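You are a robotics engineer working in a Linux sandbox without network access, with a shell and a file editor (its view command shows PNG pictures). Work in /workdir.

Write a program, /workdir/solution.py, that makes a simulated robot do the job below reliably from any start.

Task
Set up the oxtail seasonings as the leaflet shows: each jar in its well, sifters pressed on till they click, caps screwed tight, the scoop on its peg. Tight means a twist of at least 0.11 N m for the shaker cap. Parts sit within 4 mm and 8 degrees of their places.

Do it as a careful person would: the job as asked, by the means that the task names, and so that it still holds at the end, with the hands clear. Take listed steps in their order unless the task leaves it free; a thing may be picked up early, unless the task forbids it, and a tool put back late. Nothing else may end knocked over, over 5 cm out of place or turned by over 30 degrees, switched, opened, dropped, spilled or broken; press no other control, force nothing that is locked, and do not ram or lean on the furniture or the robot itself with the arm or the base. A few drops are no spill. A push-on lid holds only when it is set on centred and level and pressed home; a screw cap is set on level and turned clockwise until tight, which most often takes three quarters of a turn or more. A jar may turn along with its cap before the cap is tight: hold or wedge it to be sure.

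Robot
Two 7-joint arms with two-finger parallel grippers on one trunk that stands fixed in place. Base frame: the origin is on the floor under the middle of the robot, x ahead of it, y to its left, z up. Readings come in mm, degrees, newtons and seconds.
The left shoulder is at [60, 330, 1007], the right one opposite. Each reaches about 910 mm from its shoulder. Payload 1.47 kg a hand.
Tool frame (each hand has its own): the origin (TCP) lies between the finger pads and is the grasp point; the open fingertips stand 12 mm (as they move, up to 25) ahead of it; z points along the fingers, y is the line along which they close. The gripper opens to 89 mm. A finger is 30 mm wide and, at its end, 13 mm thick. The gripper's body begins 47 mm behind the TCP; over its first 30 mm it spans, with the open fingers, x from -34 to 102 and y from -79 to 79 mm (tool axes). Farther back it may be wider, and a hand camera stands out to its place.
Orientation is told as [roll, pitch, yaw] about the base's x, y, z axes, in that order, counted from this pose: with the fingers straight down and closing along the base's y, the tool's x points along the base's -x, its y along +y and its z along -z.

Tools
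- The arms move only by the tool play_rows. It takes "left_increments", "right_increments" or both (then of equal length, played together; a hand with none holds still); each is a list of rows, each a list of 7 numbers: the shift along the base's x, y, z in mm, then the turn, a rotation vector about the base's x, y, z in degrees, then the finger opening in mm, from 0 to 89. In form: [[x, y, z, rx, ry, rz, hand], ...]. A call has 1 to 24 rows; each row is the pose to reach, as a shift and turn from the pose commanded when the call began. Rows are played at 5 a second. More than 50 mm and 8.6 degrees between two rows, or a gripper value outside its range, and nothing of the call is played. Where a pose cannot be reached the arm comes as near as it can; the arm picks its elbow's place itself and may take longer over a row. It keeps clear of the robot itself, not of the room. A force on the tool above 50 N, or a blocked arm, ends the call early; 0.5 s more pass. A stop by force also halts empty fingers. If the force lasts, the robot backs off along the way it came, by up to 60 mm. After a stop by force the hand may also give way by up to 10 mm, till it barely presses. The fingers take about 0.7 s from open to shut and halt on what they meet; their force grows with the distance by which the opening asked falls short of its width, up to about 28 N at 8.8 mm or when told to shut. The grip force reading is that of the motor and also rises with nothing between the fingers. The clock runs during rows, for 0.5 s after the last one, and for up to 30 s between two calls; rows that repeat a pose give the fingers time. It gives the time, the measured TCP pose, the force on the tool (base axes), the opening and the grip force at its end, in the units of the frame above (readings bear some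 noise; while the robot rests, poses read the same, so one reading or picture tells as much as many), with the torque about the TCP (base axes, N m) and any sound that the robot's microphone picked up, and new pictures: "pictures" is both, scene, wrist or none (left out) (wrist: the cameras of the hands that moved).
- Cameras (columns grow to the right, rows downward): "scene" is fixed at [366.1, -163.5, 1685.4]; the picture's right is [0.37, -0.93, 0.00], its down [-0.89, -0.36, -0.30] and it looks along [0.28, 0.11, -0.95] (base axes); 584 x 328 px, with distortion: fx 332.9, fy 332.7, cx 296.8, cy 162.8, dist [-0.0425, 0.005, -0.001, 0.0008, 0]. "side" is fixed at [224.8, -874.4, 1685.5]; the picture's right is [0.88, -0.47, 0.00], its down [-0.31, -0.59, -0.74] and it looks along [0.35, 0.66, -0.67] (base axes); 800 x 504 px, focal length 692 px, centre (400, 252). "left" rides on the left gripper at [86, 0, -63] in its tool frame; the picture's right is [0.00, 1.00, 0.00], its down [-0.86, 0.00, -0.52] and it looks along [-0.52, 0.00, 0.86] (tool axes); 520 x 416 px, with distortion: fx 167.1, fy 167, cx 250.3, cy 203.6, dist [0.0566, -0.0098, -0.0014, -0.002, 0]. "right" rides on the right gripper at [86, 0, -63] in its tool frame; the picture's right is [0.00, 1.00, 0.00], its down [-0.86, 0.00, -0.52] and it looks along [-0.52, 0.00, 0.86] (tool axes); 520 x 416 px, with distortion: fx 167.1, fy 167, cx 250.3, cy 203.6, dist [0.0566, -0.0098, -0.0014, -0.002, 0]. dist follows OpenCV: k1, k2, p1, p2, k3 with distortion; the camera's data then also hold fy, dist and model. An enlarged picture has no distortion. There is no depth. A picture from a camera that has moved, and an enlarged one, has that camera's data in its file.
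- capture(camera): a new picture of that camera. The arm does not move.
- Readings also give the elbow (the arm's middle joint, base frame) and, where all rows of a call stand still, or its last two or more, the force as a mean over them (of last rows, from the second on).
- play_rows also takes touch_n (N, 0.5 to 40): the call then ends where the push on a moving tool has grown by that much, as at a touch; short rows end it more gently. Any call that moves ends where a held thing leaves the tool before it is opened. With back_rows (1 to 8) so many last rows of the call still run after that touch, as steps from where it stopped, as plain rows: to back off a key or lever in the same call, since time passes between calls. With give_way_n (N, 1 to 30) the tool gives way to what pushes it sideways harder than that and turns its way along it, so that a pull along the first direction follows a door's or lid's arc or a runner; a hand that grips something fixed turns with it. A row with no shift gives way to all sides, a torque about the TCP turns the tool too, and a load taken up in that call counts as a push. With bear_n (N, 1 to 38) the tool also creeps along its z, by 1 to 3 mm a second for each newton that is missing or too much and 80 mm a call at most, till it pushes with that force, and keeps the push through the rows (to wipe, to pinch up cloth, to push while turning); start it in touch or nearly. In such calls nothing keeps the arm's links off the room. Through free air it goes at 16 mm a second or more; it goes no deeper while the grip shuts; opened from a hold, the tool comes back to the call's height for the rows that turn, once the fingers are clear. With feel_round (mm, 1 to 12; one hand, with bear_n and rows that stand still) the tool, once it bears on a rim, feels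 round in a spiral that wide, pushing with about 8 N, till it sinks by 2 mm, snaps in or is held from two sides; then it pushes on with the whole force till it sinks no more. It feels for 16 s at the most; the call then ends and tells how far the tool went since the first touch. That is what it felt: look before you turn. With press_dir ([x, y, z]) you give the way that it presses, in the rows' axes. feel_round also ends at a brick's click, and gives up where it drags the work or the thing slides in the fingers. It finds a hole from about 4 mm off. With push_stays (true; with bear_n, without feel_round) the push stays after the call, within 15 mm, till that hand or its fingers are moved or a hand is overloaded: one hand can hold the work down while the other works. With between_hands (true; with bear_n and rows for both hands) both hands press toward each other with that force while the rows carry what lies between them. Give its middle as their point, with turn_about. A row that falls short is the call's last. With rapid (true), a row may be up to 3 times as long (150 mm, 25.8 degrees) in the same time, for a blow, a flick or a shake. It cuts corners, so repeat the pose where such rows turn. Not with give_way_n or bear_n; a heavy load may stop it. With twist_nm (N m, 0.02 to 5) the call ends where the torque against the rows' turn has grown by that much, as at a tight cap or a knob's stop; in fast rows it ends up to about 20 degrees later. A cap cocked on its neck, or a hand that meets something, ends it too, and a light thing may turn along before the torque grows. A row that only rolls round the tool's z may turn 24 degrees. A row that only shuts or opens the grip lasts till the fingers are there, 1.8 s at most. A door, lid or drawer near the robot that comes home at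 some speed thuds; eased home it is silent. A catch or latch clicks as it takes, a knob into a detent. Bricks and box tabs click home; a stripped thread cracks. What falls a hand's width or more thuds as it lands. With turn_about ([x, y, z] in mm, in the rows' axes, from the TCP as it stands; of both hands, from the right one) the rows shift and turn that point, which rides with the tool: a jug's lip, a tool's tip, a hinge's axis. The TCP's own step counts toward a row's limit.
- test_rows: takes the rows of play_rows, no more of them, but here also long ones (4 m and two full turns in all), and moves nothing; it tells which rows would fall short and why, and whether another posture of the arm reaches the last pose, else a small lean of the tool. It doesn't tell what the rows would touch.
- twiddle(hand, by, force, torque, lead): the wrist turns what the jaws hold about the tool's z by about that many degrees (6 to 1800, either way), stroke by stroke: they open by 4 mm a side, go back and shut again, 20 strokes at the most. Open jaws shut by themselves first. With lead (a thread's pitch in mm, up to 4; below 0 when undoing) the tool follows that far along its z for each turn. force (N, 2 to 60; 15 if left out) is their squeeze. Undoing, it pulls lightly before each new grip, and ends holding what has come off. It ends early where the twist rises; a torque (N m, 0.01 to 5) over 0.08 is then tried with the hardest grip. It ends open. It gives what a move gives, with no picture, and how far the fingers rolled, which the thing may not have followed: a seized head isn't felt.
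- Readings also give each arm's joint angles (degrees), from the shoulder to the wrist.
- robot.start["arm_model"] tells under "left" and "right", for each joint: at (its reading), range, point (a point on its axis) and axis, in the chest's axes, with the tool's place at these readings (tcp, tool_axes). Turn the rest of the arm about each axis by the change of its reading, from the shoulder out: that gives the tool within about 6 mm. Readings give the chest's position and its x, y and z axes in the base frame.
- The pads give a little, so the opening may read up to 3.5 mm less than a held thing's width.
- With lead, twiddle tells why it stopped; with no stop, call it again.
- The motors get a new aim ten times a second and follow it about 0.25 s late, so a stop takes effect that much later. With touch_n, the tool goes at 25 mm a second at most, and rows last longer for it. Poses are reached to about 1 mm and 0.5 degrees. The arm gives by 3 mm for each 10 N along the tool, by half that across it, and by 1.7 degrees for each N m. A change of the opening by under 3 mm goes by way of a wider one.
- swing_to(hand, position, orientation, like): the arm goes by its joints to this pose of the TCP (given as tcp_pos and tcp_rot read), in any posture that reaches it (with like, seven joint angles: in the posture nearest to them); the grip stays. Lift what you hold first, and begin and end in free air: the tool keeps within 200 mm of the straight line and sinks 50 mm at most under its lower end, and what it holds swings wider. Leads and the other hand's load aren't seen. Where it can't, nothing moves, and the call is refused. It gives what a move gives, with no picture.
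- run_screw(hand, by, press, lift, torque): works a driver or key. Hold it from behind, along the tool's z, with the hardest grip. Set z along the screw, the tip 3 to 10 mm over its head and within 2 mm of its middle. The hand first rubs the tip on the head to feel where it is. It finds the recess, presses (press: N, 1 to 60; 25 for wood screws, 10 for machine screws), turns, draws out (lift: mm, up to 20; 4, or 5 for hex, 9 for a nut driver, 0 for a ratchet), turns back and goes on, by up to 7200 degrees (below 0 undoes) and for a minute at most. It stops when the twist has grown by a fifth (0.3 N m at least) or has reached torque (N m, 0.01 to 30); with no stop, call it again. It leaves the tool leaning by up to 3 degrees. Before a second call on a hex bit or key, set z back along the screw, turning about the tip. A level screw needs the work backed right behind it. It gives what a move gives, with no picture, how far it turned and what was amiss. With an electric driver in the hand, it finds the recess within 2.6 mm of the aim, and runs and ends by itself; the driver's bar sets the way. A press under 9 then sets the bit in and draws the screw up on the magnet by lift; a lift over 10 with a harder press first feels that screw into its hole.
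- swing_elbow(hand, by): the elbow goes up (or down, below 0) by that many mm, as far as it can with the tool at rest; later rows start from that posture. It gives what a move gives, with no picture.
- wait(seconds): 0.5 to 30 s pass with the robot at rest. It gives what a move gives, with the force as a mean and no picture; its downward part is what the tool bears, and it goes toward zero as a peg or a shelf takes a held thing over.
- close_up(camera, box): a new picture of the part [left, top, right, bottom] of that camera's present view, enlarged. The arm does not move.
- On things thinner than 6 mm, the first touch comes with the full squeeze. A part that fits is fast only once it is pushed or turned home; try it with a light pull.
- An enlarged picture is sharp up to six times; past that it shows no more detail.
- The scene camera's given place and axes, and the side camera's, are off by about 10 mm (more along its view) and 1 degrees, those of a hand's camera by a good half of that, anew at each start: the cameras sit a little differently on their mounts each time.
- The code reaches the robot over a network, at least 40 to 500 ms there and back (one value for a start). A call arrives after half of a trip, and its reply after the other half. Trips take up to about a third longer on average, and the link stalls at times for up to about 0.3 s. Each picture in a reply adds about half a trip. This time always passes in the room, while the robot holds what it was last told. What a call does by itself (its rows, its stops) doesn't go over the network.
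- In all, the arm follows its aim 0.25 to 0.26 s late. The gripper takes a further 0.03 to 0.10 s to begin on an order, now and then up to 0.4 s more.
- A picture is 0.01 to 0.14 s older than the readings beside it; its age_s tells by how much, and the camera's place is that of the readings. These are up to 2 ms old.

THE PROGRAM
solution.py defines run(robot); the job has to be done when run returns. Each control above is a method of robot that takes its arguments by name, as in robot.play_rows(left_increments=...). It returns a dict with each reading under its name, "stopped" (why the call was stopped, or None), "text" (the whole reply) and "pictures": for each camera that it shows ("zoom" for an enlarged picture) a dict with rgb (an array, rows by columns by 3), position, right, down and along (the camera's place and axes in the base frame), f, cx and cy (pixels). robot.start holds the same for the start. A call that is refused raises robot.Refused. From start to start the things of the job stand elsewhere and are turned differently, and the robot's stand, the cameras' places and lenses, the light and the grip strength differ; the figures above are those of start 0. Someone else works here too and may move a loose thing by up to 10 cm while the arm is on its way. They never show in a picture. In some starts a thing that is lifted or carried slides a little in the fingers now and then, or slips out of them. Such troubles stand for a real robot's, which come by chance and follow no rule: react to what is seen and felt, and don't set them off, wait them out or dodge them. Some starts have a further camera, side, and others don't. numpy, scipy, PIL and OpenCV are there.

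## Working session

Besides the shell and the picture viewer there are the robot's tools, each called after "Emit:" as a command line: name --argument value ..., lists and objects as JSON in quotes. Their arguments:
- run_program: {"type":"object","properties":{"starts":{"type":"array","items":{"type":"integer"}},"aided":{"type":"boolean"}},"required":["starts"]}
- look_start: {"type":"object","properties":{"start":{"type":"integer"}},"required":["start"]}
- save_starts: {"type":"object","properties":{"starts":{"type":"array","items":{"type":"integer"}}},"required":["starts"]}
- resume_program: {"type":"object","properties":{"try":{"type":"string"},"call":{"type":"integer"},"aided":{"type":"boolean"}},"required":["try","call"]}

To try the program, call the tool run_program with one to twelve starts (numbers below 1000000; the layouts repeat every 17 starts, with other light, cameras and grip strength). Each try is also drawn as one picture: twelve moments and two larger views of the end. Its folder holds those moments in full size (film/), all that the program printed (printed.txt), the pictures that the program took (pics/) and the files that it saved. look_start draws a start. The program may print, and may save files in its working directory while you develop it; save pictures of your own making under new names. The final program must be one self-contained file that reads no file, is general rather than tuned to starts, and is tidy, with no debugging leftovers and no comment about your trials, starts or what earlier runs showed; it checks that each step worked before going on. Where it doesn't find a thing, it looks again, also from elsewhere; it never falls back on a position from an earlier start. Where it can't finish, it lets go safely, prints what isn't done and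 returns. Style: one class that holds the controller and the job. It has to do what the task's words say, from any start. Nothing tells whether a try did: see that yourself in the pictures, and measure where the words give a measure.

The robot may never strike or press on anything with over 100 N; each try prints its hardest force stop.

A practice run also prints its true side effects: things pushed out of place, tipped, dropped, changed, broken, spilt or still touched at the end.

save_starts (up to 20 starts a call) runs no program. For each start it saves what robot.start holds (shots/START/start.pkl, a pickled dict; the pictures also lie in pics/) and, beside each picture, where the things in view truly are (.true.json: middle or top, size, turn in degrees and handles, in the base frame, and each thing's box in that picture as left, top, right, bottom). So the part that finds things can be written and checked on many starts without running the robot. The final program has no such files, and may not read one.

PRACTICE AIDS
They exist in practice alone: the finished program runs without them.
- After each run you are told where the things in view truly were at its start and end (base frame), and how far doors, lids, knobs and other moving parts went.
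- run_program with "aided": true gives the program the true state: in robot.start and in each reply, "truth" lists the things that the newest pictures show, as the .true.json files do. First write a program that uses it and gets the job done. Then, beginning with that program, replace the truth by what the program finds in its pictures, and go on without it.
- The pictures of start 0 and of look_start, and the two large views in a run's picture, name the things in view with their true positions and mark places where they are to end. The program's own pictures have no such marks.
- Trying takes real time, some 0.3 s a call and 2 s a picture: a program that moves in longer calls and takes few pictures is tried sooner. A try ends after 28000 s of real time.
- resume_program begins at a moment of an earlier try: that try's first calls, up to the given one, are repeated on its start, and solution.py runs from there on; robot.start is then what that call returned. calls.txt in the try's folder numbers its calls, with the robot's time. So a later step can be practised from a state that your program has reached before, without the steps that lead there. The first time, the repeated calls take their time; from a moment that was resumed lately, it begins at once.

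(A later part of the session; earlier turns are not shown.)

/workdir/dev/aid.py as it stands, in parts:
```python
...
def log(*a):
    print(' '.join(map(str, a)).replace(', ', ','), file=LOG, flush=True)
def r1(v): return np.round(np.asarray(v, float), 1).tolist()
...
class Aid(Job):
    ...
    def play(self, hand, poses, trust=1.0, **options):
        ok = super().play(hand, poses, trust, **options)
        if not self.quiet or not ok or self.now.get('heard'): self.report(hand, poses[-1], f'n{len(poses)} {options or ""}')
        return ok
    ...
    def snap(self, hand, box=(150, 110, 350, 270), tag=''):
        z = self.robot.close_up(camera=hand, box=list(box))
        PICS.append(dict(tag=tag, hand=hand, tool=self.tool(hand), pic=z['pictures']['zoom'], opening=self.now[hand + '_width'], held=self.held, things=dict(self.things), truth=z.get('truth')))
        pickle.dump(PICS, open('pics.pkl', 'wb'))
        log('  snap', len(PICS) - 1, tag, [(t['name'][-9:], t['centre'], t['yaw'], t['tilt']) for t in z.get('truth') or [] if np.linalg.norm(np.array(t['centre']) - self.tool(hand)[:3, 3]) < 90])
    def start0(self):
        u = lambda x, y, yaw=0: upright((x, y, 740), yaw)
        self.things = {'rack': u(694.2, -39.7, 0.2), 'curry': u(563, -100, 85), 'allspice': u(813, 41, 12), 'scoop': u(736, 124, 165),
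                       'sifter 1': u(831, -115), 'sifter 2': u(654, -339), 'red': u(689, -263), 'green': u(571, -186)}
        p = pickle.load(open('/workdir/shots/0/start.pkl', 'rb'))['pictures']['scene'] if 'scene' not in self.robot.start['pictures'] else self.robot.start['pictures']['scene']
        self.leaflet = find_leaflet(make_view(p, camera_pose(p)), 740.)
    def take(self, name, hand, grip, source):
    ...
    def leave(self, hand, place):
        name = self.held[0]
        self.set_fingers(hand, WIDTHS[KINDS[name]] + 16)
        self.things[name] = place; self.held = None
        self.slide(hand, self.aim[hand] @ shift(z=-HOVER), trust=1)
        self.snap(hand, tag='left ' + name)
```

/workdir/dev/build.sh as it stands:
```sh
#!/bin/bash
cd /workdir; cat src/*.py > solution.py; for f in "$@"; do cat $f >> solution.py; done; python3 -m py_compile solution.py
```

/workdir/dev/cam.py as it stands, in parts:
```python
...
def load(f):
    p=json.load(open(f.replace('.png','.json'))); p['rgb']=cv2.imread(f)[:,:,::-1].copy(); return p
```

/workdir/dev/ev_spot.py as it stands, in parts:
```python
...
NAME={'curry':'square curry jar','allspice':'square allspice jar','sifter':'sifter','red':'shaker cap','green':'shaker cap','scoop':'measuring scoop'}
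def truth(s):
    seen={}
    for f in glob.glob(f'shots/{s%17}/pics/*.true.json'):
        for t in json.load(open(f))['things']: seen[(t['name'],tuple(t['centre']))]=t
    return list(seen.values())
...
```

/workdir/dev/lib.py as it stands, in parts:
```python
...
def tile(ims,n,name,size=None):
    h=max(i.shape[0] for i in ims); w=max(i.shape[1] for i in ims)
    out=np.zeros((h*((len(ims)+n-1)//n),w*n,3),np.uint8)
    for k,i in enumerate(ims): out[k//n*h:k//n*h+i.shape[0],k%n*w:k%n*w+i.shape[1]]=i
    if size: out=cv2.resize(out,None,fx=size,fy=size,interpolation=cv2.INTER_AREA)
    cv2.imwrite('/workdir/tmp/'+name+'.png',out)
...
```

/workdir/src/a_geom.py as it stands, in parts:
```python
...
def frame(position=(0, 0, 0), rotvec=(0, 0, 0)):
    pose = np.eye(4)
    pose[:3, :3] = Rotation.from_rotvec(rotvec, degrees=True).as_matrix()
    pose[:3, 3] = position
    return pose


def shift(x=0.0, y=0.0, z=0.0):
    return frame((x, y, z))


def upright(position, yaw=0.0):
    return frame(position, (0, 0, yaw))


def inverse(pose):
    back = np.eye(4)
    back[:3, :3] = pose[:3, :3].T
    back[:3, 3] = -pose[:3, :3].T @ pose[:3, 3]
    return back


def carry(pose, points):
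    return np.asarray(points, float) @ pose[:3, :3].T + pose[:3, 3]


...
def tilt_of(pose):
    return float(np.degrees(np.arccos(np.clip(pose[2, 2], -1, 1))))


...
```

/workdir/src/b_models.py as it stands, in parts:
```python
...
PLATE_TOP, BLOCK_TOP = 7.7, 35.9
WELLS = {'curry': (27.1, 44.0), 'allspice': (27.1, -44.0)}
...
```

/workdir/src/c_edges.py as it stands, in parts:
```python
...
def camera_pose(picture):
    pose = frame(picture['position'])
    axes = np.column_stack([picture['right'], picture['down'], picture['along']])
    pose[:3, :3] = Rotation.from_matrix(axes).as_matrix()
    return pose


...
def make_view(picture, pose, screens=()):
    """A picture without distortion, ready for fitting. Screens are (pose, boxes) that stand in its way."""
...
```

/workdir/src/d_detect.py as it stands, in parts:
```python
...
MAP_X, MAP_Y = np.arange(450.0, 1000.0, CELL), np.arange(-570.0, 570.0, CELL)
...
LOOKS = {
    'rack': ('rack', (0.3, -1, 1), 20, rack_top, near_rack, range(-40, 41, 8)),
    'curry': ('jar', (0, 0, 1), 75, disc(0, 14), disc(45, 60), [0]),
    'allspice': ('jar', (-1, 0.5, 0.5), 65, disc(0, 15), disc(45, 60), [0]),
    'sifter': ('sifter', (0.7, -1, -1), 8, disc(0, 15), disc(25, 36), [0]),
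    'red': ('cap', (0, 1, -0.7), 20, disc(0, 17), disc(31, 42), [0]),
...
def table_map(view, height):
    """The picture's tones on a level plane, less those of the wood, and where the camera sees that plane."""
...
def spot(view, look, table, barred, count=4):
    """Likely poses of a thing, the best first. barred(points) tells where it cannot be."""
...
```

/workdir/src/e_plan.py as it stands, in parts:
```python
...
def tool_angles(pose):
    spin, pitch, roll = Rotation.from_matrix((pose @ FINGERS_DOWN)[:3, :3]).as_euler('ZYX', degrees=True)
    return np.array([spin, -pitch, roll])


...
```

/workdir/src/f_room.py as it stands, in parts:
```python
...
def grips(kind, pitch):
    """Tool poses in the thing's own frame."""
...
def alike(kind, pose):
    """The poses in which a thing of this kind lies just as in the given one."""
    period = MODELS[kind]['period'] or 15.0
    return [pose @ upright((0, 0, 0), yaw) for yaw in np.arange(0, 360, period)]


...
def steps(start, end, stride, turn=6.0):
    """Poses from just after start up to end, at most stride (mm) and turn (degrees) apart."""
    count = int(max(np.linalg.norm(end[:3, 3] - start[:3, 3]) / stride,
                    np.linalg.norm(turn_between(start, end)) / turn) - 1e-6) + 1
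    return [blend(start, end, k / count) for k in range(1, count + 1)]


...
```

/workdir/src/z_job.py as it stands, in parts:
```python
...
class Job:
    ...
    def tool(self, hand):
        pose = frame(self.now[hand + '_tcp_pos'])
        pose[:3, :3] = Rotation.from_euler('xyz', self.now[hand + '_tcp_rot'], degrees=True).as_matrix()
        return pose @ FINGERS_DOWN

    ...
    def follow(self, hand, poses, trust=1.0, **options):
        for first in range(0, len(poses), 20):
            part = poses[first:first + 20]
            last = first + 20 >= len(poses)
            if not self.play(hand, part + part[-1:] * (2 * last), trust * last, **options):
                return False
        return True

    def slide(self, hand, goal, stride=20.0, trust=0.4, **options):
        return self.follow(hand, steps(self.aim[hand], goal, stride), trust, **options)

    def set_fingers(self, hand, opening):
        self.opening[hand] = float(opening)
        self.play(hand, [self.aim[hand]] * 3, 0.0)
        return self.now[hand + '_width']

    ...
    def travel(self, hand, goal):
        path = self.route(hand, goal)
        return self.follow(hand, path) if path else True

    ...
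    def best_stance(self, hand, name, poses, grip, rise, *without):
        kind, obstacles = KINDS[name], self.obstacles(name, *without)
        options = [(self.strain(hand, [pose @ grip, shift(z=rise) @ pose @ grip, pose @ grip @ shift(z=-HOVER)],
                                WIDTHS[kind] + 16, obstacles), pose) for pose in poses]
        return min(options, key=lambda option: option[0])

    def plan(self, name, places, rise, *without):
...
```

```bash
cd /workdir && cat $(ls -d runs/* | tail -1)/log.txt | cut -c1-200 | sed -E 's/ at\[[^]]*\]//; s/ w4[0-9.]* g[0-9.]*//' | tr '\n' ' ' | sed 's/turned \([0-9]*\)/=\1\n/g'
```

```text
225 r n3  a[-110,-18,0] e[0.8,0.8,1.0,0.3] F[-0.1,0.2,4.5] T[0.17,-0.16,-0.01]  230 r n17  a[160,-18,0] e[0.7,-0.4,0.3,0.4] F[-1.6,-0.8,5.2] T[-0.2,0.02,0.0]    =90
   snap 0 stroke [('curry jar',[721.0,5.0,799.0],179.0,0),('sifter',[721.0,5.0,847.0],-135.0,0),('haker cap',[721.0,4.0,846.0],-87.0,0)] 243 r n17  a[160,-17,0] e[-0.4,-1.1,-3.6,0.9] F[-1.1,1.3,-0.0] T[0.14,0.06,0.04]    =180
   snap 1 stroke [('curry jar',[721.0,4.0,799.0],178.0,1),('sifter',[721.0,3.0,847.0],-136.0,1),('haker cap',[721.0,3.0,846.0],-177.0,1)] 256 r n17  a[160,-17,0] e[0.1,-0.5,-2.8,1.0] F[-0.9,-0.0,-0.8] T[0.02,0.2,0.0]    =270
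   snap 2 stroke [('curry jar',[722.0,4.0,801.0],-180.0,1),('sifter',[722.0,4.0,849.0],-134.0,1),('haker cap',[722.0,4.0,848.0],93.0,1)] 268 r n3  a[-115,-17,0] e[-0.9,-1.6,-3.4,0.8] F[-0.2,-0.3,0.2] T[0.09,0.02,0.02]    =276
 269 r n3  a[-122,-17,0] e[-0.8,-1.6,-3.0,0.7] F[-0.4,0.0,0.4] T[0.04,-0.01,-0.01]    =282
 271 r n3  a[-128,-17,0] e[-1.0,-1.5,-3.4,0.8] F[-0.4,-0.4,-0.0] T[-0.05,0.03,-0.01]    =288
 272 r n3  a[-134,-17,0] e[-0.9,-1.2,-3.4,0.7] F[-0.7,0.1,-0.0] T[0.02,-0.02,0.02]    =294
 274 r n3  a[-140,-17,0] e[-0.6,-1.2,-3.3,0.8] F[-2.4,-0.9,1.4] T[0.02,0.08,-0.02]    =300
 275 r n3  a[-146,-17,0] e[-0.8,-1.0,-3.3,0.8] F[-2.5,-1.0,2.2] T[-0.03,0.11,0.03]    =306
 277 r n3  a[-151,-17,0] e[-0.7,-0.0,-3.3,0.9] F[-2.9,-0.7,1.2] T[0.01,0.17,0.0]    =312
 278 r n3  a[-158,-17,0] e[-0.5,-0.2,-3.3,0.9] F[-2.9,-1.3,1.6] T[-0.01,0.21,0.04]    =318
 280 r n3  a[-164,-17,0] e[-0.6,-0.1,-3.3,0.8] F[-3.0,-0.7,1.0] T[-0.1,0.19,0.01]    =324
 281 r n3  a[-170,-17,0] e[-0.6,0.4,-3.3,0.9] F[-2.8,-0.7,0.8] T[0.02,0.18,0.0]    =330
 283 r n3  a[-176,-17,0] e[-0.8,-0.3,-3.3,1.0] F[-2.1,0.8,0.2] T[0.05,0.13,0.01]    =336
 284 r n3  a[178,-17,0] e[-0.9,-0.6,-3.5,0.6] F[-1.2,0.7,-0.4] T[0.04,0.05,0.05]    =342
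 286 r n3  a[172,-17,0] e[-1.0,-1.0,-3.4,1.0] F[-0.6,0.2,-0.4] T[0.05,0.02,0.02]    =348
 287 r n3  a[166,-17,0] e[-0.8,-1.0,-3.5,0.9] F[-2.2,1.4,1.9] T[-0.01,0.09,0.04]    =354
 289 r n3  a[160,-17,0] e[-0.9,-0.9,-3.5,0.7] F[-2.2,1.5,0.8] T[0.07,0.15,0.01]    =360
   snap 3 stroke [('curry jar',[722.0,3.0,799.0],-180.0,1),('sifter',[723.0,3.0,847.0],-134.0,1),('haker cap',[723.0,3.0,845.0],3.0,1)] 298 r n3  a[-116,-17,0] e[-0.4,-0.5,-3.3,0.8] F[0.1,0.0,0.1] T[0.02,0.01,-0.03]    =366
 300 r n3  a[-122,-17,0] e[-0.5,-0.6,-3.4,0.9] F[-0.7,0.8,0.4] T[0.06,0.01,0.03]    =372
 302 r n3  a[-128,-17,0] e[-0.5,-0.4,-3.4,0.8] F[-0.4,1.2,-0.1] T[0.06,0.05,0.0]    =378
 303 r n3  a[-134,-17,0] e[-0.3,-0.9,-3.4,0.7] F[-0.9,1.0,-0.2] T[0.05,0.03,0.0]    =384
 305 r n3  a[-140,-17,0] e[-0.6,-0.8,-3.6,0.8] F[0.5,1.3,0.2] T[0.03,-0.04,0.0]    =390
 306 r n3  a[-146,-17,0] e[-0.6,-0.9,-3.6,0.8] F[-0.5,0.8,0.3] T[0.06,0.04,0.01]    =396
 308 r n3  a[-152,-17,-1] e[-0.3,-1.0,-3.5,0.8] F[-0.8,1.9,-0.0] T[0.1,0.04,0.05]    =402
 309 r n3  a[-158,-17,0] e[-0.6,-0.5,-3.9,0.8] F[-0.5,2.4,-0.1] T[0.18,0.08,0.06]    =408
 311 r n3  a[-164,-17,0] e[-0.4,-0.4,-3.8,0.8] F[-0.4,1.6,1.3] T[0.12,0.06,0.01]    =414
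 312 r n3  a[-170,-17,0] e[-0.8,-0.6,-4.0,0.7] F[0.6,1.1,0.9] T[0.08,0.02,0.03]    =420
 314 r n3  a[-176,-17,0] e[-0.4,-0.5,-3.9,0.8] F[-0.8,0.4,-0.1] T[0.01,0.0,0.02]    =426
 315 r n3  a[178,-17,0] e[0.4,-1.0,-3.8,0.7] F[-1.9,-0.4,0.2] T[-0.06,0.2,0.0]    =432
 317 r n3  a[172,-17,0] e[0.2,-0.5,-3.9,1.1] F[-1.1,0.8,0.3] T[0.06,0.01,0.01]    =438
 318 r n3  a[166,-17,0] e[0.4,-0.8,-3.7,0.8] F[-0.8,0.4,0.2] T[0.04,0.08,0.0]    =444
 320 r n3  a[160,-17,0] e[-0.1,-0.4,-3.6,0.9] F[-0.5,0.3,0.0] T[0.08,0.05,0.04]    =450
   snap 4 stroke [('curry jar',[721.0,4.0,799.0],178.0,0),('sifter',[721.0,4.0,847.0],-136.0,0),('haker cap',[721.0,4.0,844.0],-87.0,0)] 330 r n3  a[-116,-17,0] e[-0.9,-1.8,-3.0,0.7] F[-0.5,0.3,0.5] T[0.01,0.0,0.01]    =456
 331 r n3  a[-122,-17,0] e[-0.6,-2.0,-2.9,0.7] F[-0.7,0.4,0.2] T[0.02,0.03,0.0]    =462
 332 r n3  a[-128,-17,0] e[-0.7,-1.6,-3.1,0.8] F[-1.0,-0.1,1.3] T[0.0,0.01,0.03]    =468
 334 r n3  a[-134,-17,0] e[-0.4,-1.1,-2.9,1.0] F[-1.6,-1.4,1.2] T[-0.11,0.12,0.01]    =474
 336 r n3  a[-140,-17,0] e[-0.6,-0.9,-3.3,0.8] F[-1.6,-1.4,0.2] T[-0.02,0.02,0.0]    =480
 337 r n3  a[-146,-17,0] e[-0.6,-0.8,-3.0,0.9] F[-0.5,0.2,0.3] T[-0.01,0.02,0.03]    =486
 338 r n3  a[-152,-17,0] e[-0.7,-0.9,-3.0,0.7] F[-0.4,0.2,0.1] T[-0.02,0.0,-0.01]    =492
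 340 r n3  a[-158,-17,0] e[-0.6,-1.4,-3.1,1.0] F[-0.8,0.6,0.2] T[0.03,0.04,-0.03]    =498
 341 r n3  a[-164,-17,0] e[-0.7,-1.0,-3.3,0.8] F[-1.9,-0.2,1.1] T[-0.04,0.12,0.03]    =504
 343 r n3  a[-169,-17,0] e[-0.4,-0.6,-3.3,0.9] F[-2.3,-0.9,1.3] T[-0.13,0.17,0.03]    =510
 345 r n3  a[-176,-17,0] e[-0.4,-0.5,-3.2,1.1] F[-1.9,-0.2,0.5] T[-0.06,0.13,0.04]    =516
 346 r n3  a[178,-17,0] e[-0.7,-1.0,-3.3,0.9] F[-1.6,0.2,0.5] T[-0.06,0.04,0.07]    =522
 348 r n3  a[176,-17,0] e[-1.2,-0.9,-3.4,0.8] F[-0.7,0.2,2.1] T[-0.03,-0.03,0.1]    =525
 349 r n3  a[173,-18,0] e[-1.4,-1.1,-3.3,0.9] F[-0.8,1.5,2.8] T[0.02,-0.01,0.15]    =528
 351 r n3  a[170,-17,0] e[-1.0,-1.0,-3.2,1.0] F[-2.1,1.5,1.3] T[0.01,0.11,0.2]    =531
 352 r n3  a[167,-17,0] e[-0.5,-0.7,-3.3,1.0] F[-2.7,0.0,1.3] T[0.01,0.02,0.18]    =534
 354 r n3  a[164,-17,0] e[-0.6,-0.6,-3.3,0.9] F[-3.5,-0.0,0.8] T[-0.09,0.16,0.18]    =537
 355 r n3  a[161,-17,0] e[-1.2,-0.6,-3.4,0.9] F[-1.0,0.6,-1.6] T[-0.06,0.06,0.18]    =540
   snap 5 stroke [('curry jar',[721.0,4.0,799.0],178.0,1),('sifter',[722.0,3.0,847.0],-136.0,1),('haker cap',[722.0,3.0,843.0],-177.0,1)] 365 r n3  a[-114,-18,0] e[-0.2,-0.4,-3.6,1.6] F[1.8,1.3,-0.1] T[0.01,-0.06,0.65]    =546
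 366 r n3  a[-118,-18,0] e[-0.7,-1.0,-3.5,1.3] F[-0.3,0.1,-0.2] T[0.01,-0.02,0.58]    =549
 368 r n3  a[-121,-18,0] e[-0.9,-1.4,-3.6,1.4] F[-0.4,-0.4,-0.0] T[0.03,-0.04,0.52]    =552
 369 r n3  a[-124,-18,0] e[-1.2,-1.5,-3.8,1.0] F[-0.9,-1.4,-0.1] T[-0.01,-0.04,0.44]    =555
 371 r n3  a[-127,-17,0] e[-0.7,-0.7,-3.5,1.2] F[0.2,-2.0,0.5] T[-0.03,0.0,0.43]    =558
 372 r n3  a[-130,-17,0] e[-1.0,-1.3,-3.5,1.2] F[-0.9,-1.4,0.1] T[-0.01,-0.02,0.32]    =561
 374 r n3  a[-132,-17,0] e[-0.5,-0.6,-3.6,1.7] F[1.5,0.3,0.1] T[0.03,-0.06,0.64]    =564
 376 r n3  a[-135,-18,0] e[-0.5,-0.7,-3.6,2.0] F[1.0,0.3,-0.2] T[0.06,-0.06,0.97]    =567
 378 r n3  a[-138,-18,0] e[0.1,0.1,-3.6,1.7] F[3.1,0.7,-1.0] T[0.05,-0.04,0.78]    =570
 379 r n3  a[-142,-17,0] e[0.2,0.2,-3.5,1.4] F[3.2,1.2,-0.8] T[0.04,-0.03,0.72]    =573
 380 r n3  a[-145,-17,0] e[0.2,0.0,-3.3,1.6] F[3.1,0.6,-0.5] T[0.04,-0.09,0.62]    =576
 382 r n3  a[-148,-17,0] e[-0.5,-0.2,-3.2,1.2] F[2.1,0.7,-0.1] T[-0.02,-0.01,0.51]    =579
 383 r n3  a[-151,-17,0] e[-1.4,-0.7,-3.1,1.4] F[-0.4,-0.8,-0.1] T[-0.02,0.07,0.51]    =582
 385 r n3  a[-154,-17,0] e[-0.7,-0.6,-3.1,1.4] F[0.8,0.1,-0.6] T[0.05,0.03,0.43]    =585
 386 r n3  a[-157,-17,0] e[-1.7,-0.9,-3.0,1.2] F[-2.3,-0.5,0.1] T[0.01,0.11,0.53]    =588
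 388 r n3  a[-160,-17,0] e[-1.9,-1.0,-3.0,1.5] F[-2.2,-1.1,-0.2] T[0.0,0.07,0.48]    =591
 390 r n3  a[-163,-17,0] e[-2.0,-0.9,-2.8,1.6] F[-3.5,-0.7,-0.6] T[0.01,0.08,0.52]    =594
 391 r n3  a[-166,-17,0] e[-1.5,-0.6,-2.9,1.5] F[1.2,0.1,-1.9] T[0.0,-0.04,0.63]    =597
 392 r n3  a[-168,-17,0] e[-0.6,-0.6,-2.9,2.0] F[1.6,0.1,-2.5] T[0.07,-0.05,0.87]    =600
 394 r n3  a[-171,-18,0] e[0.0,-0.3,-3.0,1.6] F[4.6,1.0,-3.4] T[0.06,-0.13,0.82]    =603
 396 r n3  a[-175,-17,0] e[-0.5,-0.3,-2.7,1.3] F[0.6,0.1,-2.1] T[0.01,0.03,0.61]    =606
 397 r n3  a[-178,-17,0] e[-0.5,-0.4,-2.6,1.5] F[0.2,0.2,-2.0] T[-0.01,0.07,0.53]    =609
 398 r n3  a[179,-18,0] e[-0.4,-0.5,-2.5,1.2] F[1.8,0.5,-2.8] T[0.02,-0.03,0.41]    =612
 400 r n3  a[176,-18,0] e[-0.9,-0.4,-2.5,1.1] F[-0.5,-0.1,-1.5] T[0.02,0.07,0.36]    =615
 402 r n3  a[173,-17,0] e[-1.3,-0.3,-2.4,1.7] F[-4.7,-0.5,-0.5] T[-0.05,0.11,0.49]    =618
 403 r n3  a[170,-17,0] e[-1.4,0.0,-2.2,1.7] F[-3.1,-0.2,-0.7] T[-0.03,0.05,0.62]    =621
 404 r n3  a[168,-17,0] e[-1.8,0.2,-2.2,2.0] F[-3.8,-0.1,-0.5] T[0.0,0.05,0.67]    =624
 406 r n3  a[164,-17,0] e[-0.8,-0.1,-2.3,1.4] F[-2.8,0.8,-1.0] T[0.05,-0.03,0.58]    =627
 408 r n3  a[161,-18,0] e[-0.5,-0.5,-2.4,1.4] F[1.0,0.5,0.1] T[0.0,-0.09,0.64]    =630
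   snap 6 stroke [('curry jar',[721.0,4.0,799.0],178.0,0),('sifter',[721.0,4.0,847.0],-136.0,0),('haker cap',[721.0,4.0,843.0],-178.0,0)] 410 r n3  a[160,-17,0] e[-1.2,-0.7,-3.3,0.7] F[0.2,0.1,0.5] T[-0.02,0.01,0.0] w62.2 g0.0  
```

```bash
cd /workdir
cat > dev/e2.py <<'E'


def run(robot):
    j = Aid(robot); j.start0()
    for n, s in (('curry', 'sifter 1'), ('allspice', 'sifter 2')):
        j.things[n] = j.things['rack'] @ shift(*WELLS[n], PLATE_TOP); j.things[s] = j.things[n] @ shift(z=94.8)
    j.things['red'] = j.things['curry'] @ shift(z=83.8)
    hand = 'right'; j.quiet = True
    j.slide(hand, j.aim[hand] @ shift(z=-60), trust=1)
    # green cap: release after set-on, then strokes with twist stop
    name = 'green'; jar = j.things['allspice']
    grip = grips('cap', -15)[0]
    _, source = j.best_stance(hand, name, alike('cap', j.things[name]), grip, 25)
    j.take(name, hand, grip, source)
    at = lambda spin, z: jar @ upright((0, 0, z), spin) @ grip
    j.quiet = True
    j.travel(hand, at(200, 137))
    for z in (125, 116, 109): j.slide(hand, at(200, z), trust=.8)
    j.quiet = False
    j.snap(hand, (150, 150, 350, 310), tag='held')
    j.slide(hand, at(200, 80), 4, touch_n=3)
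    z = (inverse(jar) @ j.tool(hand) @ inverse(grip))[2, 3]; log('cap foot', z)
    if z > 92: j.play(hand, [j.aim[hand]] * 3, bear_n=5, feel_round=6, press_dir=[0, 0, -1])
    j.set_fingers(hand, 60); j.play(hand, [j.aim[hand]]); j.held = None
    j.snap(hand, (150, 150, 350, 310), tag='released')
    spin = 200; A, B = 260, 140
    for stroke in range(7):
        j.quiet = True
        z = 87 if stroke == 0 else 86
        j.follow(hand, steps(j.aim[hand], at(spin, z), 10) + [at(s, z) for s in np.arange(spin + 6, A + 1, 6)], 1)
        if j.set_fingers(hand, 0) < 40: break
        j.quiet = False
        j.follow(hand, [at(s, z - 1.5 - (A - s) / 120) for s in np.arange(A - 6, B - 1, -6)], 0, twist_nm=0.25)
        spin = B
        if j.now['stopped']: break
        j.quiet = True
        j.set_fingers(hand, 60)
    j.quiet = False
    j.play(hand, [j.aim[hand]] * 3)
    j.snap(hand, (150, 150, 350, 310), tag='tight')
    j.leave(hand, jar @ shift(z=83.8)) if j.held else (j.set_fingers(hand, 60), j.slide(hand, j.aim[hand] @ shift(z=-60), trust=1))
    j.things['green'] = jar @ shift(z=83.8)
    name = 'scoop'
    places = [j.things['rack'] @ upright((-40.3, -0.2, PLATE_TOP), -90) @ frame(rotvec=(r, 0, 0)) for r in (0, -3, -6, 3, 6)]
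    cost, (hand, grip, source, place) = j.plan(name, places, 25)
    log(name, cost, hand, r1(tool_angles(source @ grip)), r1(tool_angles(place @ grip)))
    j.take(name, hand, grip, source)
    j.travel(hand, shift(z=50) @ place @ grip)
    for h in (38, 29, 22): j.slide(hand, shift(z=h) @ place @ grip, trust=.8)
    j.snap(hand, (90, 60, 410, 316), tag='held')
    j.slide(hand, shift(z=-3) @ place @ grip, 4, touch_n=3)
    j.snap(hand, (90, 60, 410, 316), tag='down')
    j.leave(hand, place)
E
dev/build.sh dev/aid.py dev/e2.py; tail -1 runs/013_start0/calls.txt
```

```text
214 410.5 s play_rows
```

Emit:
resume_program --try "013_start0" --call 214 --aided true

```text
start 0: the program ran to its end; ended at 563 s after 66 calls; force stops 0; side effects: none; picture: runs/014_start0/film.png
truly, at the start (base frame, mm): square curry jar middle [563.0, -100.0, 790.0], turned 85.0 degrees; square allspice jar middle [813.0, 41.0, 790.0], turned 12.0 degrees; measuring scoop middle [736.0, 124.0, 749.0], turned 165.0 degrees; sifter middle [831.0, -115.0, 744.0], turned -103.0 degrees; shaker cap middle [689.0, -263.0, 751.0], turned -156.0 degrees; sifter middle [654.0, -339.0, 744.0], turned 106.0 degrees; shaker cap middle [571.0, -186.0, 751.0], turned 116.0 degrees
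truly, at the end (base frame, mm): square curry jar middle [721.0, 4.0, 798.0], turned 178.0 degrees; square allspice jar middle [721.0, -84.0, 798.0], turned -2.0 degrees; measuring scoop middle [665.0, -39.0, 762.0], turned -83.0 degrees; sifter middle [721.0, 4.0, 847.0], turned -136.0 degrees; shaker cap middle [721.0, 4.0, 843.0], turned -178.0 degrees; sifter middle [721.0, -84.0, 847.0], turned -135.0 degrees; shaker cap middle [721.0, -84.0, 843.0], turned 29.0 degrees; leaflet middle [989.0, -88.0, 873.0], turned -91.0 degrees; large curried oxtail piece middle [587.0, -524.0, 761.0], turned 131.0 degrees; small curried oxtail piece middle [583.0, -598.0, 761.0], turned -70.0 degrees; large curried oxtail piece middle [587.0, -675.0, 761.0], turned 64.0 degrees; butcher tray middle [620.0, -600.0, 747.0], turned -90.0 degrees; large curried oxtail piece middle [654.0, -525.0, 761.0], turned -70.0 degrees
```

```bash
cd /workdir && cat $(ls -d runs/* | tail -1)/log.txt | cut -c1-280 | sed -E 's/ at\[[^]]*\]//'
```

```text
  snap 0 hover green [('haker cap',[571.0,-186.0,751.0],116.0,0)]
425 r n4  a[105,-15,0] e[-0.6,-0.7,-1.0,0.3] F[-0.1,-0.2,0.2] T[-0.01,-0.01,-0.03] w45.7 g28.2 
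  snap 1 held [('spice jar',[721.0,-84.0,798.0],0.0,0),('sifter',[721.0,-84.0,847.0],-133.0,0),('haker cap',[722.0,-83.0,868.0],-149.0,0)]
440 r n10 {'touch_n': 3} a[-160,-15,0] e[-1.0,-0.7,8.4,0.4] F[0.4,0.1,1.0] T[0.03,0.05,-0.02] w45.7 g27.8 in row 7 (right hand): the force on the tool changed by as much as was asked; the commanded pose now l
cap foot 88.41967467950236
441 r n3  a[-160,-15,0] e[0.0,0.0,0.0,0.0] F[0.0,0.0,0.2] T[0.01,-0.02,0.03] w60.2 g0.1 
442 r n1  a[-160,-15,0] e[0.0,0.0,0.0,0.0] F[-0.0,0.3,-0.1] T[-0.01,0.02,0.04] w60.2 g0.1 
  snap 2 released [('spice jar',[722.0,-84.0,798.0],0.0,0),('sifter',[722.0,-84.0,847.0],-133.0,0),('haker cap',[722.0,-84.0,847.0],-149.0,0)]
453 r n22 {'twist_nm': 0.25} a[140,-15,0] e[0.5,-0.0,1.6,0.1] F[-0.6,-0.7,3.2] T[0.0,-0.09,0.04] w46.2 g27.7 
469 r n22 {'twist_nm': 0.25} a[140,-15,0] e[0.1,-0.7,1.8,0.2] F[0.6,-0.9,3.0] T[-0.18,0.06,0.03] w45.6 g27.8 
484 r n22 {'twist_nm': 0.25} a[140,-15,0] e[0.6,-0.2,2.0,0.4] F[-2.9,-0.8,4.1] T[-0.21,0.17,0.01] w46.0 g27.9 
500 r n22 {'twist_nm': 0.25} a[140,-15,0] e[-0.5,-0.6,0.2,0.2] F[0.3,0.1,0.2] T[-0.03,-0.01,0.0] w45.9 g27.8 
514 r n22 {'twist_nm': 0.25} a[-163,-15,0] e[-2.2,-6.0,2.4,56.5] F[-0.7,0.5,0.3] T[-0.04,0.0,0.03] w45.8 g27.9 in row 12 (right hand): the torque grew by the amount asked; the commanded pose is now the measured on
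515 r n3  a[-163,-15,0] e[0.1,-0.1,0.1,0.0] F[-0.4,0.3,0.2] T[0.02,0.0,-0.01] w45.8 g27.4 
  snap 3 tight [('spice jar',[721.0,-84.0,799.0],-2.0,0),('sifter',[722.0,-84.0,847.0],-135.0,0),('haker cap',[722.0,-84.0,843.0],29.0,0)]
517 r n3  a[-163,-15,0] e[0.3,-0.2,0.2,0.0] F[-0.3,-0.0,-0.1] T[0.01,-0.01,0.0] w59.6 g0.0 
519 r n5  a[-163,-15,0] e[-0.7,-0.2,-1.1,0.0] F[0.3,-0.4,0.1] T[0.04,0.04,0.02] w59.6 g0.1 
scoop 26.042201792574012 left [165.0,-5.0,0.0] [-89.3,-5.0,6.0]
  snap 4 hover scoop [('ing scoop',[736.0,124.0,749.0],165.0,0)]
543 l n4  a[165,-5,0] e[-1.9,0.1,0.3,0.2] F[-0.4,0.2,-0.4] T[0.0,0.02,0.0] w16.0 g28.0 
548 l n20  a[-95,-5,6] e[1.5,2.0,0.1,0.4] F[-0.3,-0.2,0.3] T[-0.03,0.03,0.02] w16.0 g28.2 
550 l n5  a[-89,-5,6] e[1.2,1.7,2.6,0.3] F[0.2,-0.1,0.0] T[0.01,-0.03,0.01] w16.0 g28.0 
552 l n3  a[-89,-5,6] e[-0.6,0.6,-1.7,0.3] F[0.4,-0.2,-0.6] T[0.03,0.0,-0.01] w0.0 g19.9 in row 3 (left hand): the held thing left the tool; the commanded pose is now the measured one
553 l n3  a[-89,-5,6] e[-0.7,0.8,-0.4,0.2] F[0.2,0.3,-0.4] T[-0.03,0.0,-0.01] w0.0 g20.5 
554 l n3  a[-89,-5,6] e[0.1,0.1,-0.0,0.3] F[0.4,-0.1,-0.0] T[-0.01,-0.01,0.0] w0.0 g20.2 
  snap 5 held [('curry jar',[721.0,4.0,798.0],178.0,0),('spice jar',[721.0,-84.0,798.0],-2.0,0),('ing scoop',[672.0,-39.0,761.0],-84.0,19)]
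558 l n9 {'touch_n': 3} a[-89,-5,6] e[-0.2,-1.4,6.1,0.2] F[-1.0,-0.4,0.2] T[0.01,0.03,0.06] w0.0 g20.4 in row 8 (left hand): the force on the tool changed by as much as was asked; the commanded pose now li
  snap 6 down [('curry jar',[721.0,4.0,798.0],178.0,0),('spice jar',[721.0,-84.0,798.0],-2.0,0),('ing scoop',[672.0,-39.0,761.0],-84.0,20)]
560 l n3  a[-89,-5,6] e[0.2,-0.9,2.3,0.2] F[-2.5,0.2,1.7] T[0.02,0.0,0.08] w31.8 g0.2 
562 l n5  a[-89,-5,6] e[1.5,0.9,1.7,0.1] F[-0.1,0.1,0.2] T[0.01,-0.02,0.02] w30.7 g0.0 
  snap 7 left scoop [('ing scoop',[665.0,-39.0,762.0],-83.0,4),('sifter',[721.0,-84.0,847.0],-135.0,0),('haker cap',[721.0,-84.0,843.0],29.0,0)]
```

```bash
cd /workdir && cat > dev/show.py <<'E'
exec(open('/workdir/dev/lib.py').read())
A=pickle.load(open(glob.glob(f'runs/{sys.argv[1]}_*/')[0]+'pics.pkl','rb'))
ims=[A[int(i)]['pic']['rgb'][:,:,::-1].copy() for i in sys.argv[2].split(',')]
tile(ims,min(3,len(ims)),'a',float(sys.argv[3]) if len(sys.argv)>3 else 0.8)
E
python3 dev/show.py 014 1,2,3,4,5,7; grep -E " 5[3-5][0-9]\.[0-9] s" runs/014_start0/calls.txt | tr '\n' ';'
```

```text
262 531.7 s play_rows;263 533.8 s play_rows;264 534.2 s close_up;265 535.9 s play_rows;266 537.4 s play_rows;267 539.5 s play_rows;268 541.1 s play_rows;269 542.9 s play_rows;270 548.2 s play_rows;271 550.1 s play_rows;272 551.6 s play_rows;273 553.1 s play_rows;274 554.5 s play_rows;275 554.9 s close_up;276 557.5 s play_rows;277 557.9 s close_up;278 559.9 s play_rows;
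```

View /workdir/tmp/a.png

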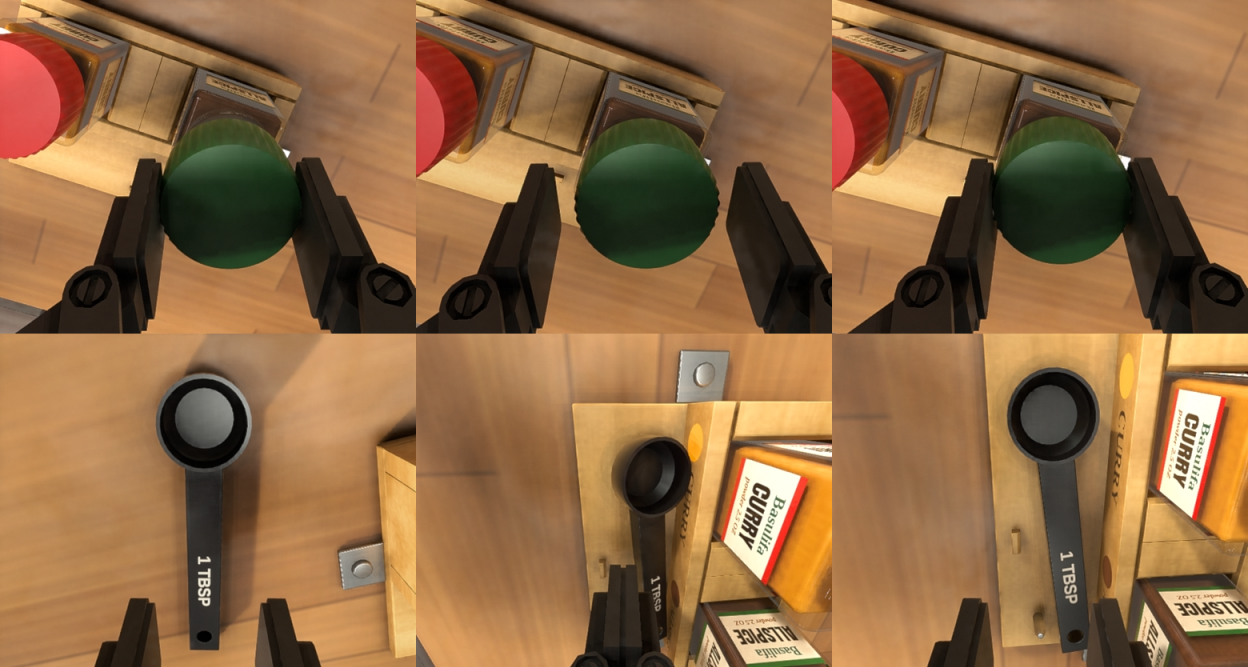

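```bash
cd /workdir && cat > dev/e2.py <<'E'


def run(robot):
    j = Aid(robot); j.start0()
    for n, s, c in (('curry', 'sifter 1', 'red'), ('allspice', 'sifter 2', 'green')):
        j.things[n] = j.things['rack'] @ shift(*WELLS[n], PLATE_TOP); j.things[s] = j.things[n] @ shift(z=94.8); j.things[c] = j.things[n] @ shift(z=83.8)
    name = 'scoop'; hand = 'left'; j.opening[hand] = 0.
    grip = grips('scoop', -5)[1]; j.held = (name, inverse(grip))
    place = j.things['rack'] @ upright((-40.3, -0.2, PLATE_TOP), -90) @ frame(rotvec=(6, 0, 0))
    def look():
        j.snap(hand, (90, 60, 410, 316)); p = j.tool(hand) @ inverse(grip) @ shift(z=9); log('   expected', r1(p[:3, 3]), r1(tilt_of(p)))
    look()
    for k in range(3): j.play(hand, [j.aim[hand]] * 20, 0)
    look()
    j.travel(hand, shift(z=50) @ place @ grip)
    look()
    for h in (38, 29, 22): j.slide(hand, shift(z=h) @ place @ grip, trust=.8)
    look()
    if j.now[hand + '_width'] < 10: return
    j.slide(hand, shift(z=-3) @ place @ grip, 4, touch_n=3)
    look()
    j.leave(hand, place)
E
dev/build.sh dev/aid.py dev/e2.py
```

```text
(no output)
```

Emit:
resume_program --try "014_start0" --call 269 --aided true

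```text
start 0: the program ran to its end; ended at 581 s after 17 calls; force stops 0; side effects: none; picture: runs/015_start0/film.png
truly, at the start (base frame, mm): square curry jar middle [563.0, -100.0, 790.0], turned 85.0 degrees; square allspice jar middle [813.0, 41.0, 790.0], turned 12.0 degrees; measuring scoop middle [736.0, 124.0, 749.0], turned 165.0 degrees; sifter middle [831.0, -115.0, 744.0], turned -103.0 degrees; shaker cap middle [689.0, -263.0, 751.0], turned -156.0 degrees; sifter middle [654.0, -339.0, 744.0], turned 106.0 degrees; shaker cap middle [571.0, -186.0, 751.0], turned 116.0 degrees
truly, at the end (base frame, mm): square curry jar middle [721.0, 4.0, 798.0], turned 178.0 degrees; square allspice jar middle [721.0, -84.0, 798.0], turned -2.0 degrees; measuring scoop middle [653.0, -40.0, 757.0], turned -90.0 degrees; shaker cap middle [721.0, 4.0, 843.0], turned -178.0 degrees; sifter middle [721.0, -84.0, 847.0], turned -135.0 degrees; shaker cap middle [721.0, -84.0, 843.0], turned 29.0 degrees; leaflet middle [989.0, -88.0, 873.0], turned -91.0 degrees; large curried oxtail piece middle [587.0, -524.0, 761.0], turned 131.0 degrees; small curried oxtail piece middle [583.0, -598.0, 761.0], turned -70.0 degrees; large curried oxtail piece middle [587.0, -675.0, 761.0], turned 64.0 degrees; butcher tray middle [620.0, -600.0, 747.0], turned -90.0 degrees; large curried oxtail piece middle [654.0, -525.0, 761.0], turned -70.0 degrees
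```

```bash
cd /workdir && cat $(ls -d runs/* | tail -1)/log.txt | sed -E "s/ at\[[^]]*\]//; s/\('(curry jar|spice jar|sifter|haker cap)'[^)]*\),?//g" | cut -c1-200
```

```text
  snap 0  [('ing scoop',[735.0,125.0,773.0],165.0,0)]
   expected [734.5,124.8,774.5] 0.1
550 l n20  a[165,-5,0] e[0.0,0.0,0.0,0.0] F[-0.1,0.1,-0.2] T[-0.04,0.02,0.01] w16.0 g27.5 
555 l n20  a[165,-5,0] e[0.0,0.0,0.0,0.0] F[0.2,-0.0,-0.3] T[-0.01,-0.04,-0.03] w16.0 g27.7 
560 l n20  a[165,-5,0] e[0.0,0.0,0.0,0.0] F[0.1,-0.0,-0.2] T[0.0,0.03,0.0] w16.0 g27.9 
  snap 1  [('ing scoop',[735.0,125.0,773.0],165.0,0)]
   expected [734.5,124.8,774.5] 0.1
566 l n20  a[-95,-5,6] e[-0.1,0.4,0.9,0.3] F[0.0,0.0,0.8] T[0.02,0.02,-0.04] w16.0 g28.2 
568 l n5  a[-89,-5,6] e[-0.7,-1.2,-0.0,0.3] F[0.3,-0.2,-0.2] T[-0.02,0.0,0.02] w16.0 g27.7 
  snap 2  [('ing scoop',[652.0,-41.0,805.0],-90.0,6),]
   expected [652.4,-41.2,806.6] 6.3
570 l n3  a[-89,-5,6] e[0.2,0.4,0.5,0.3] F[-0.2,-0.3,-0.6] T[0.03,0.01,0.0] w16.0 g27.9 
571 l n3  a[-89,-5,6] e[0.8,0.8,-0.7,0.3] F[0.3,0.1,-0.2] T[-0.04,-0.03,-0.01] w16.0 g27.7 
573 l n3  a[-89,-5,6] e[0.3,0.1,-0.0,0.3] F[-0.2,-0.2,-0.3] T[0.0,-0.01,0.0] w16.0 g27.5 
  snap 3  [('ing scoop',[653.0,-40.0,777.0],-90.0,6)]
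   expected [653.2,-40.0,778.6] 5.8
576 l n9 {'touch_n': 3} a[-89,-5,6] e[0.6,-0.3,6.4,0.4] F[-0.4,0.3,1.2] T[0.04,0.01,-0.02] w16.0 g27.9 in row 7 (left hand): the force on the tool changed by as much as was asked; the commanded pose n
  snap 4  [('ing scoop',[654.0,-40.0,758.0],-90.0,6)]
   expected [653.6,-40.2,760.0] 6.1
578 l n3  a[-89,-5,6] e[0.0,0.0,0.0,0.0] F[-0.0,-0.2,0.1] T[0.01,-0.01,0.0] w31.0 g0.0 
580 l n5  a[-89,-5,6] e[-0.1,-0.5,0.7,0.0] F[-0.1,0.2,0.5] T[0.01,-0.02,-0.03] w31.0 g0.1 
  snap 5 left scoop [('ing scoop',[653.0,-40.0,757.0],-90.0,0),]
```

```bash
cd /workdir
cat > /tmp/t.py <<'E'
exec(open('/workdir/dev/ev_spot.py').read().split("if __name__")[0])
st={k:[] for k in LOOKS}; ims=[]; W=[]
for s in range(0,57):
    p=pickle.load(open(f'shots/{s}/start.pkl','rb'))['pictures']['scene']; v=make_view(p,camera_pose(p)); T=truth(s)
    for k in LOOKS:
        if k=='rack': bar=lambda P:(abs(P[...,0]-692)>50)|(abs(P[...,1]-30)>130)
        else:
            C=np.array([t['centre'][:2] for t in T if t['name']==NAME[k]])
            bar=lambda P:np.linalg.norm(P[...,None,:2]-C,axis=-1).min(-1)>35
        if k=='scoop' and s>20: continue
        c=spot(v,k,740.,bar,1)
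        if not c: continue
        P=c[0][0]; _,mix,h,ins,out,_=LOOKS[k]
        tone,seen=table_map(v,740.+h)
        L=carry(inverse(P),np.stack(np.meshgrid(MAP_X,MAP_Y,[0],indexing='ij'),-1)[:,:,0])
        a=tone[ins(L[...,0],L[...,1])]; b=tone[out(L[...,0],L[...,1])]
        st[k].append(np.r_[np.median(a,0),a.std(0),np.median(abs(b),0)])
for k in st:
    a=np.array(st[k]); print(k,len(a),'mean',np.median(a[:,:3],0),'lo',np.percentile(a[:,:3],3,0),'hi',np.percentile(a[:,:3],97,0),'within',np.median(a[:,3:6],0),'ring',np.percentile(a[:,6:],90,0))
E
time python3 /tmp/t.py
```

```text
rack 57 mean [ 0.27 -0.07  0.05] lo [ 0.23 -0.09  0.02] hi [ 0.32 -0.06  0.07] within [0.07 0.01 0.02] ring [0.1  0.02 0.03]
curry 57 mean [0.07 0.07 0.53] lo [0.01 0.03 0.44] hi [0.12 0.09 0.58] within [0.15 0.03 0.06] ring [0.12 0.03 0.06]
allspice 57 mean [-0.54 -0.01 -0.1 ] lo [-0.7  -0.06 -0.15] hi [-0.28  0.05 -0.04] within [0.11 0.04 0.03] ring [0.16 0.03 0.07]
sifter 57 mean [ 0.49 -0.22 -0.24] lo [ 0.39 -0.25 -0.28] hi [ 0.59 -0.2  -0.21] within [0.07 0.01 0.01] ring [0.11 0.03 0.03]
red 56 mean [-0.08  0.68 -0.28] lo [-0.25  0.29 -0.32] hi [ 0.15  0.88 -0.25] within [0.01 0.02 0.01] ring [0.1  0.02 0.06]
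green 57 mean [-0.14 -0.63  0.05] lo [-0.3  -0.74 -0.05] hi [ 0.06 -0.45  0.12] within [0.01 0.02 0.01] ring [0.09 0.03 0.07]
scoop 21 mean [-0.63 -0.21 -0.26] lo [-0.87 -0.25 -0.31] hi [ 0.01 -0.18 -0.23] within [0.34 0.05 0.05] ring [0.11 0.03 0.07]
real	1m51.537s
user	1m50.107s
sys	0m0.515s
```

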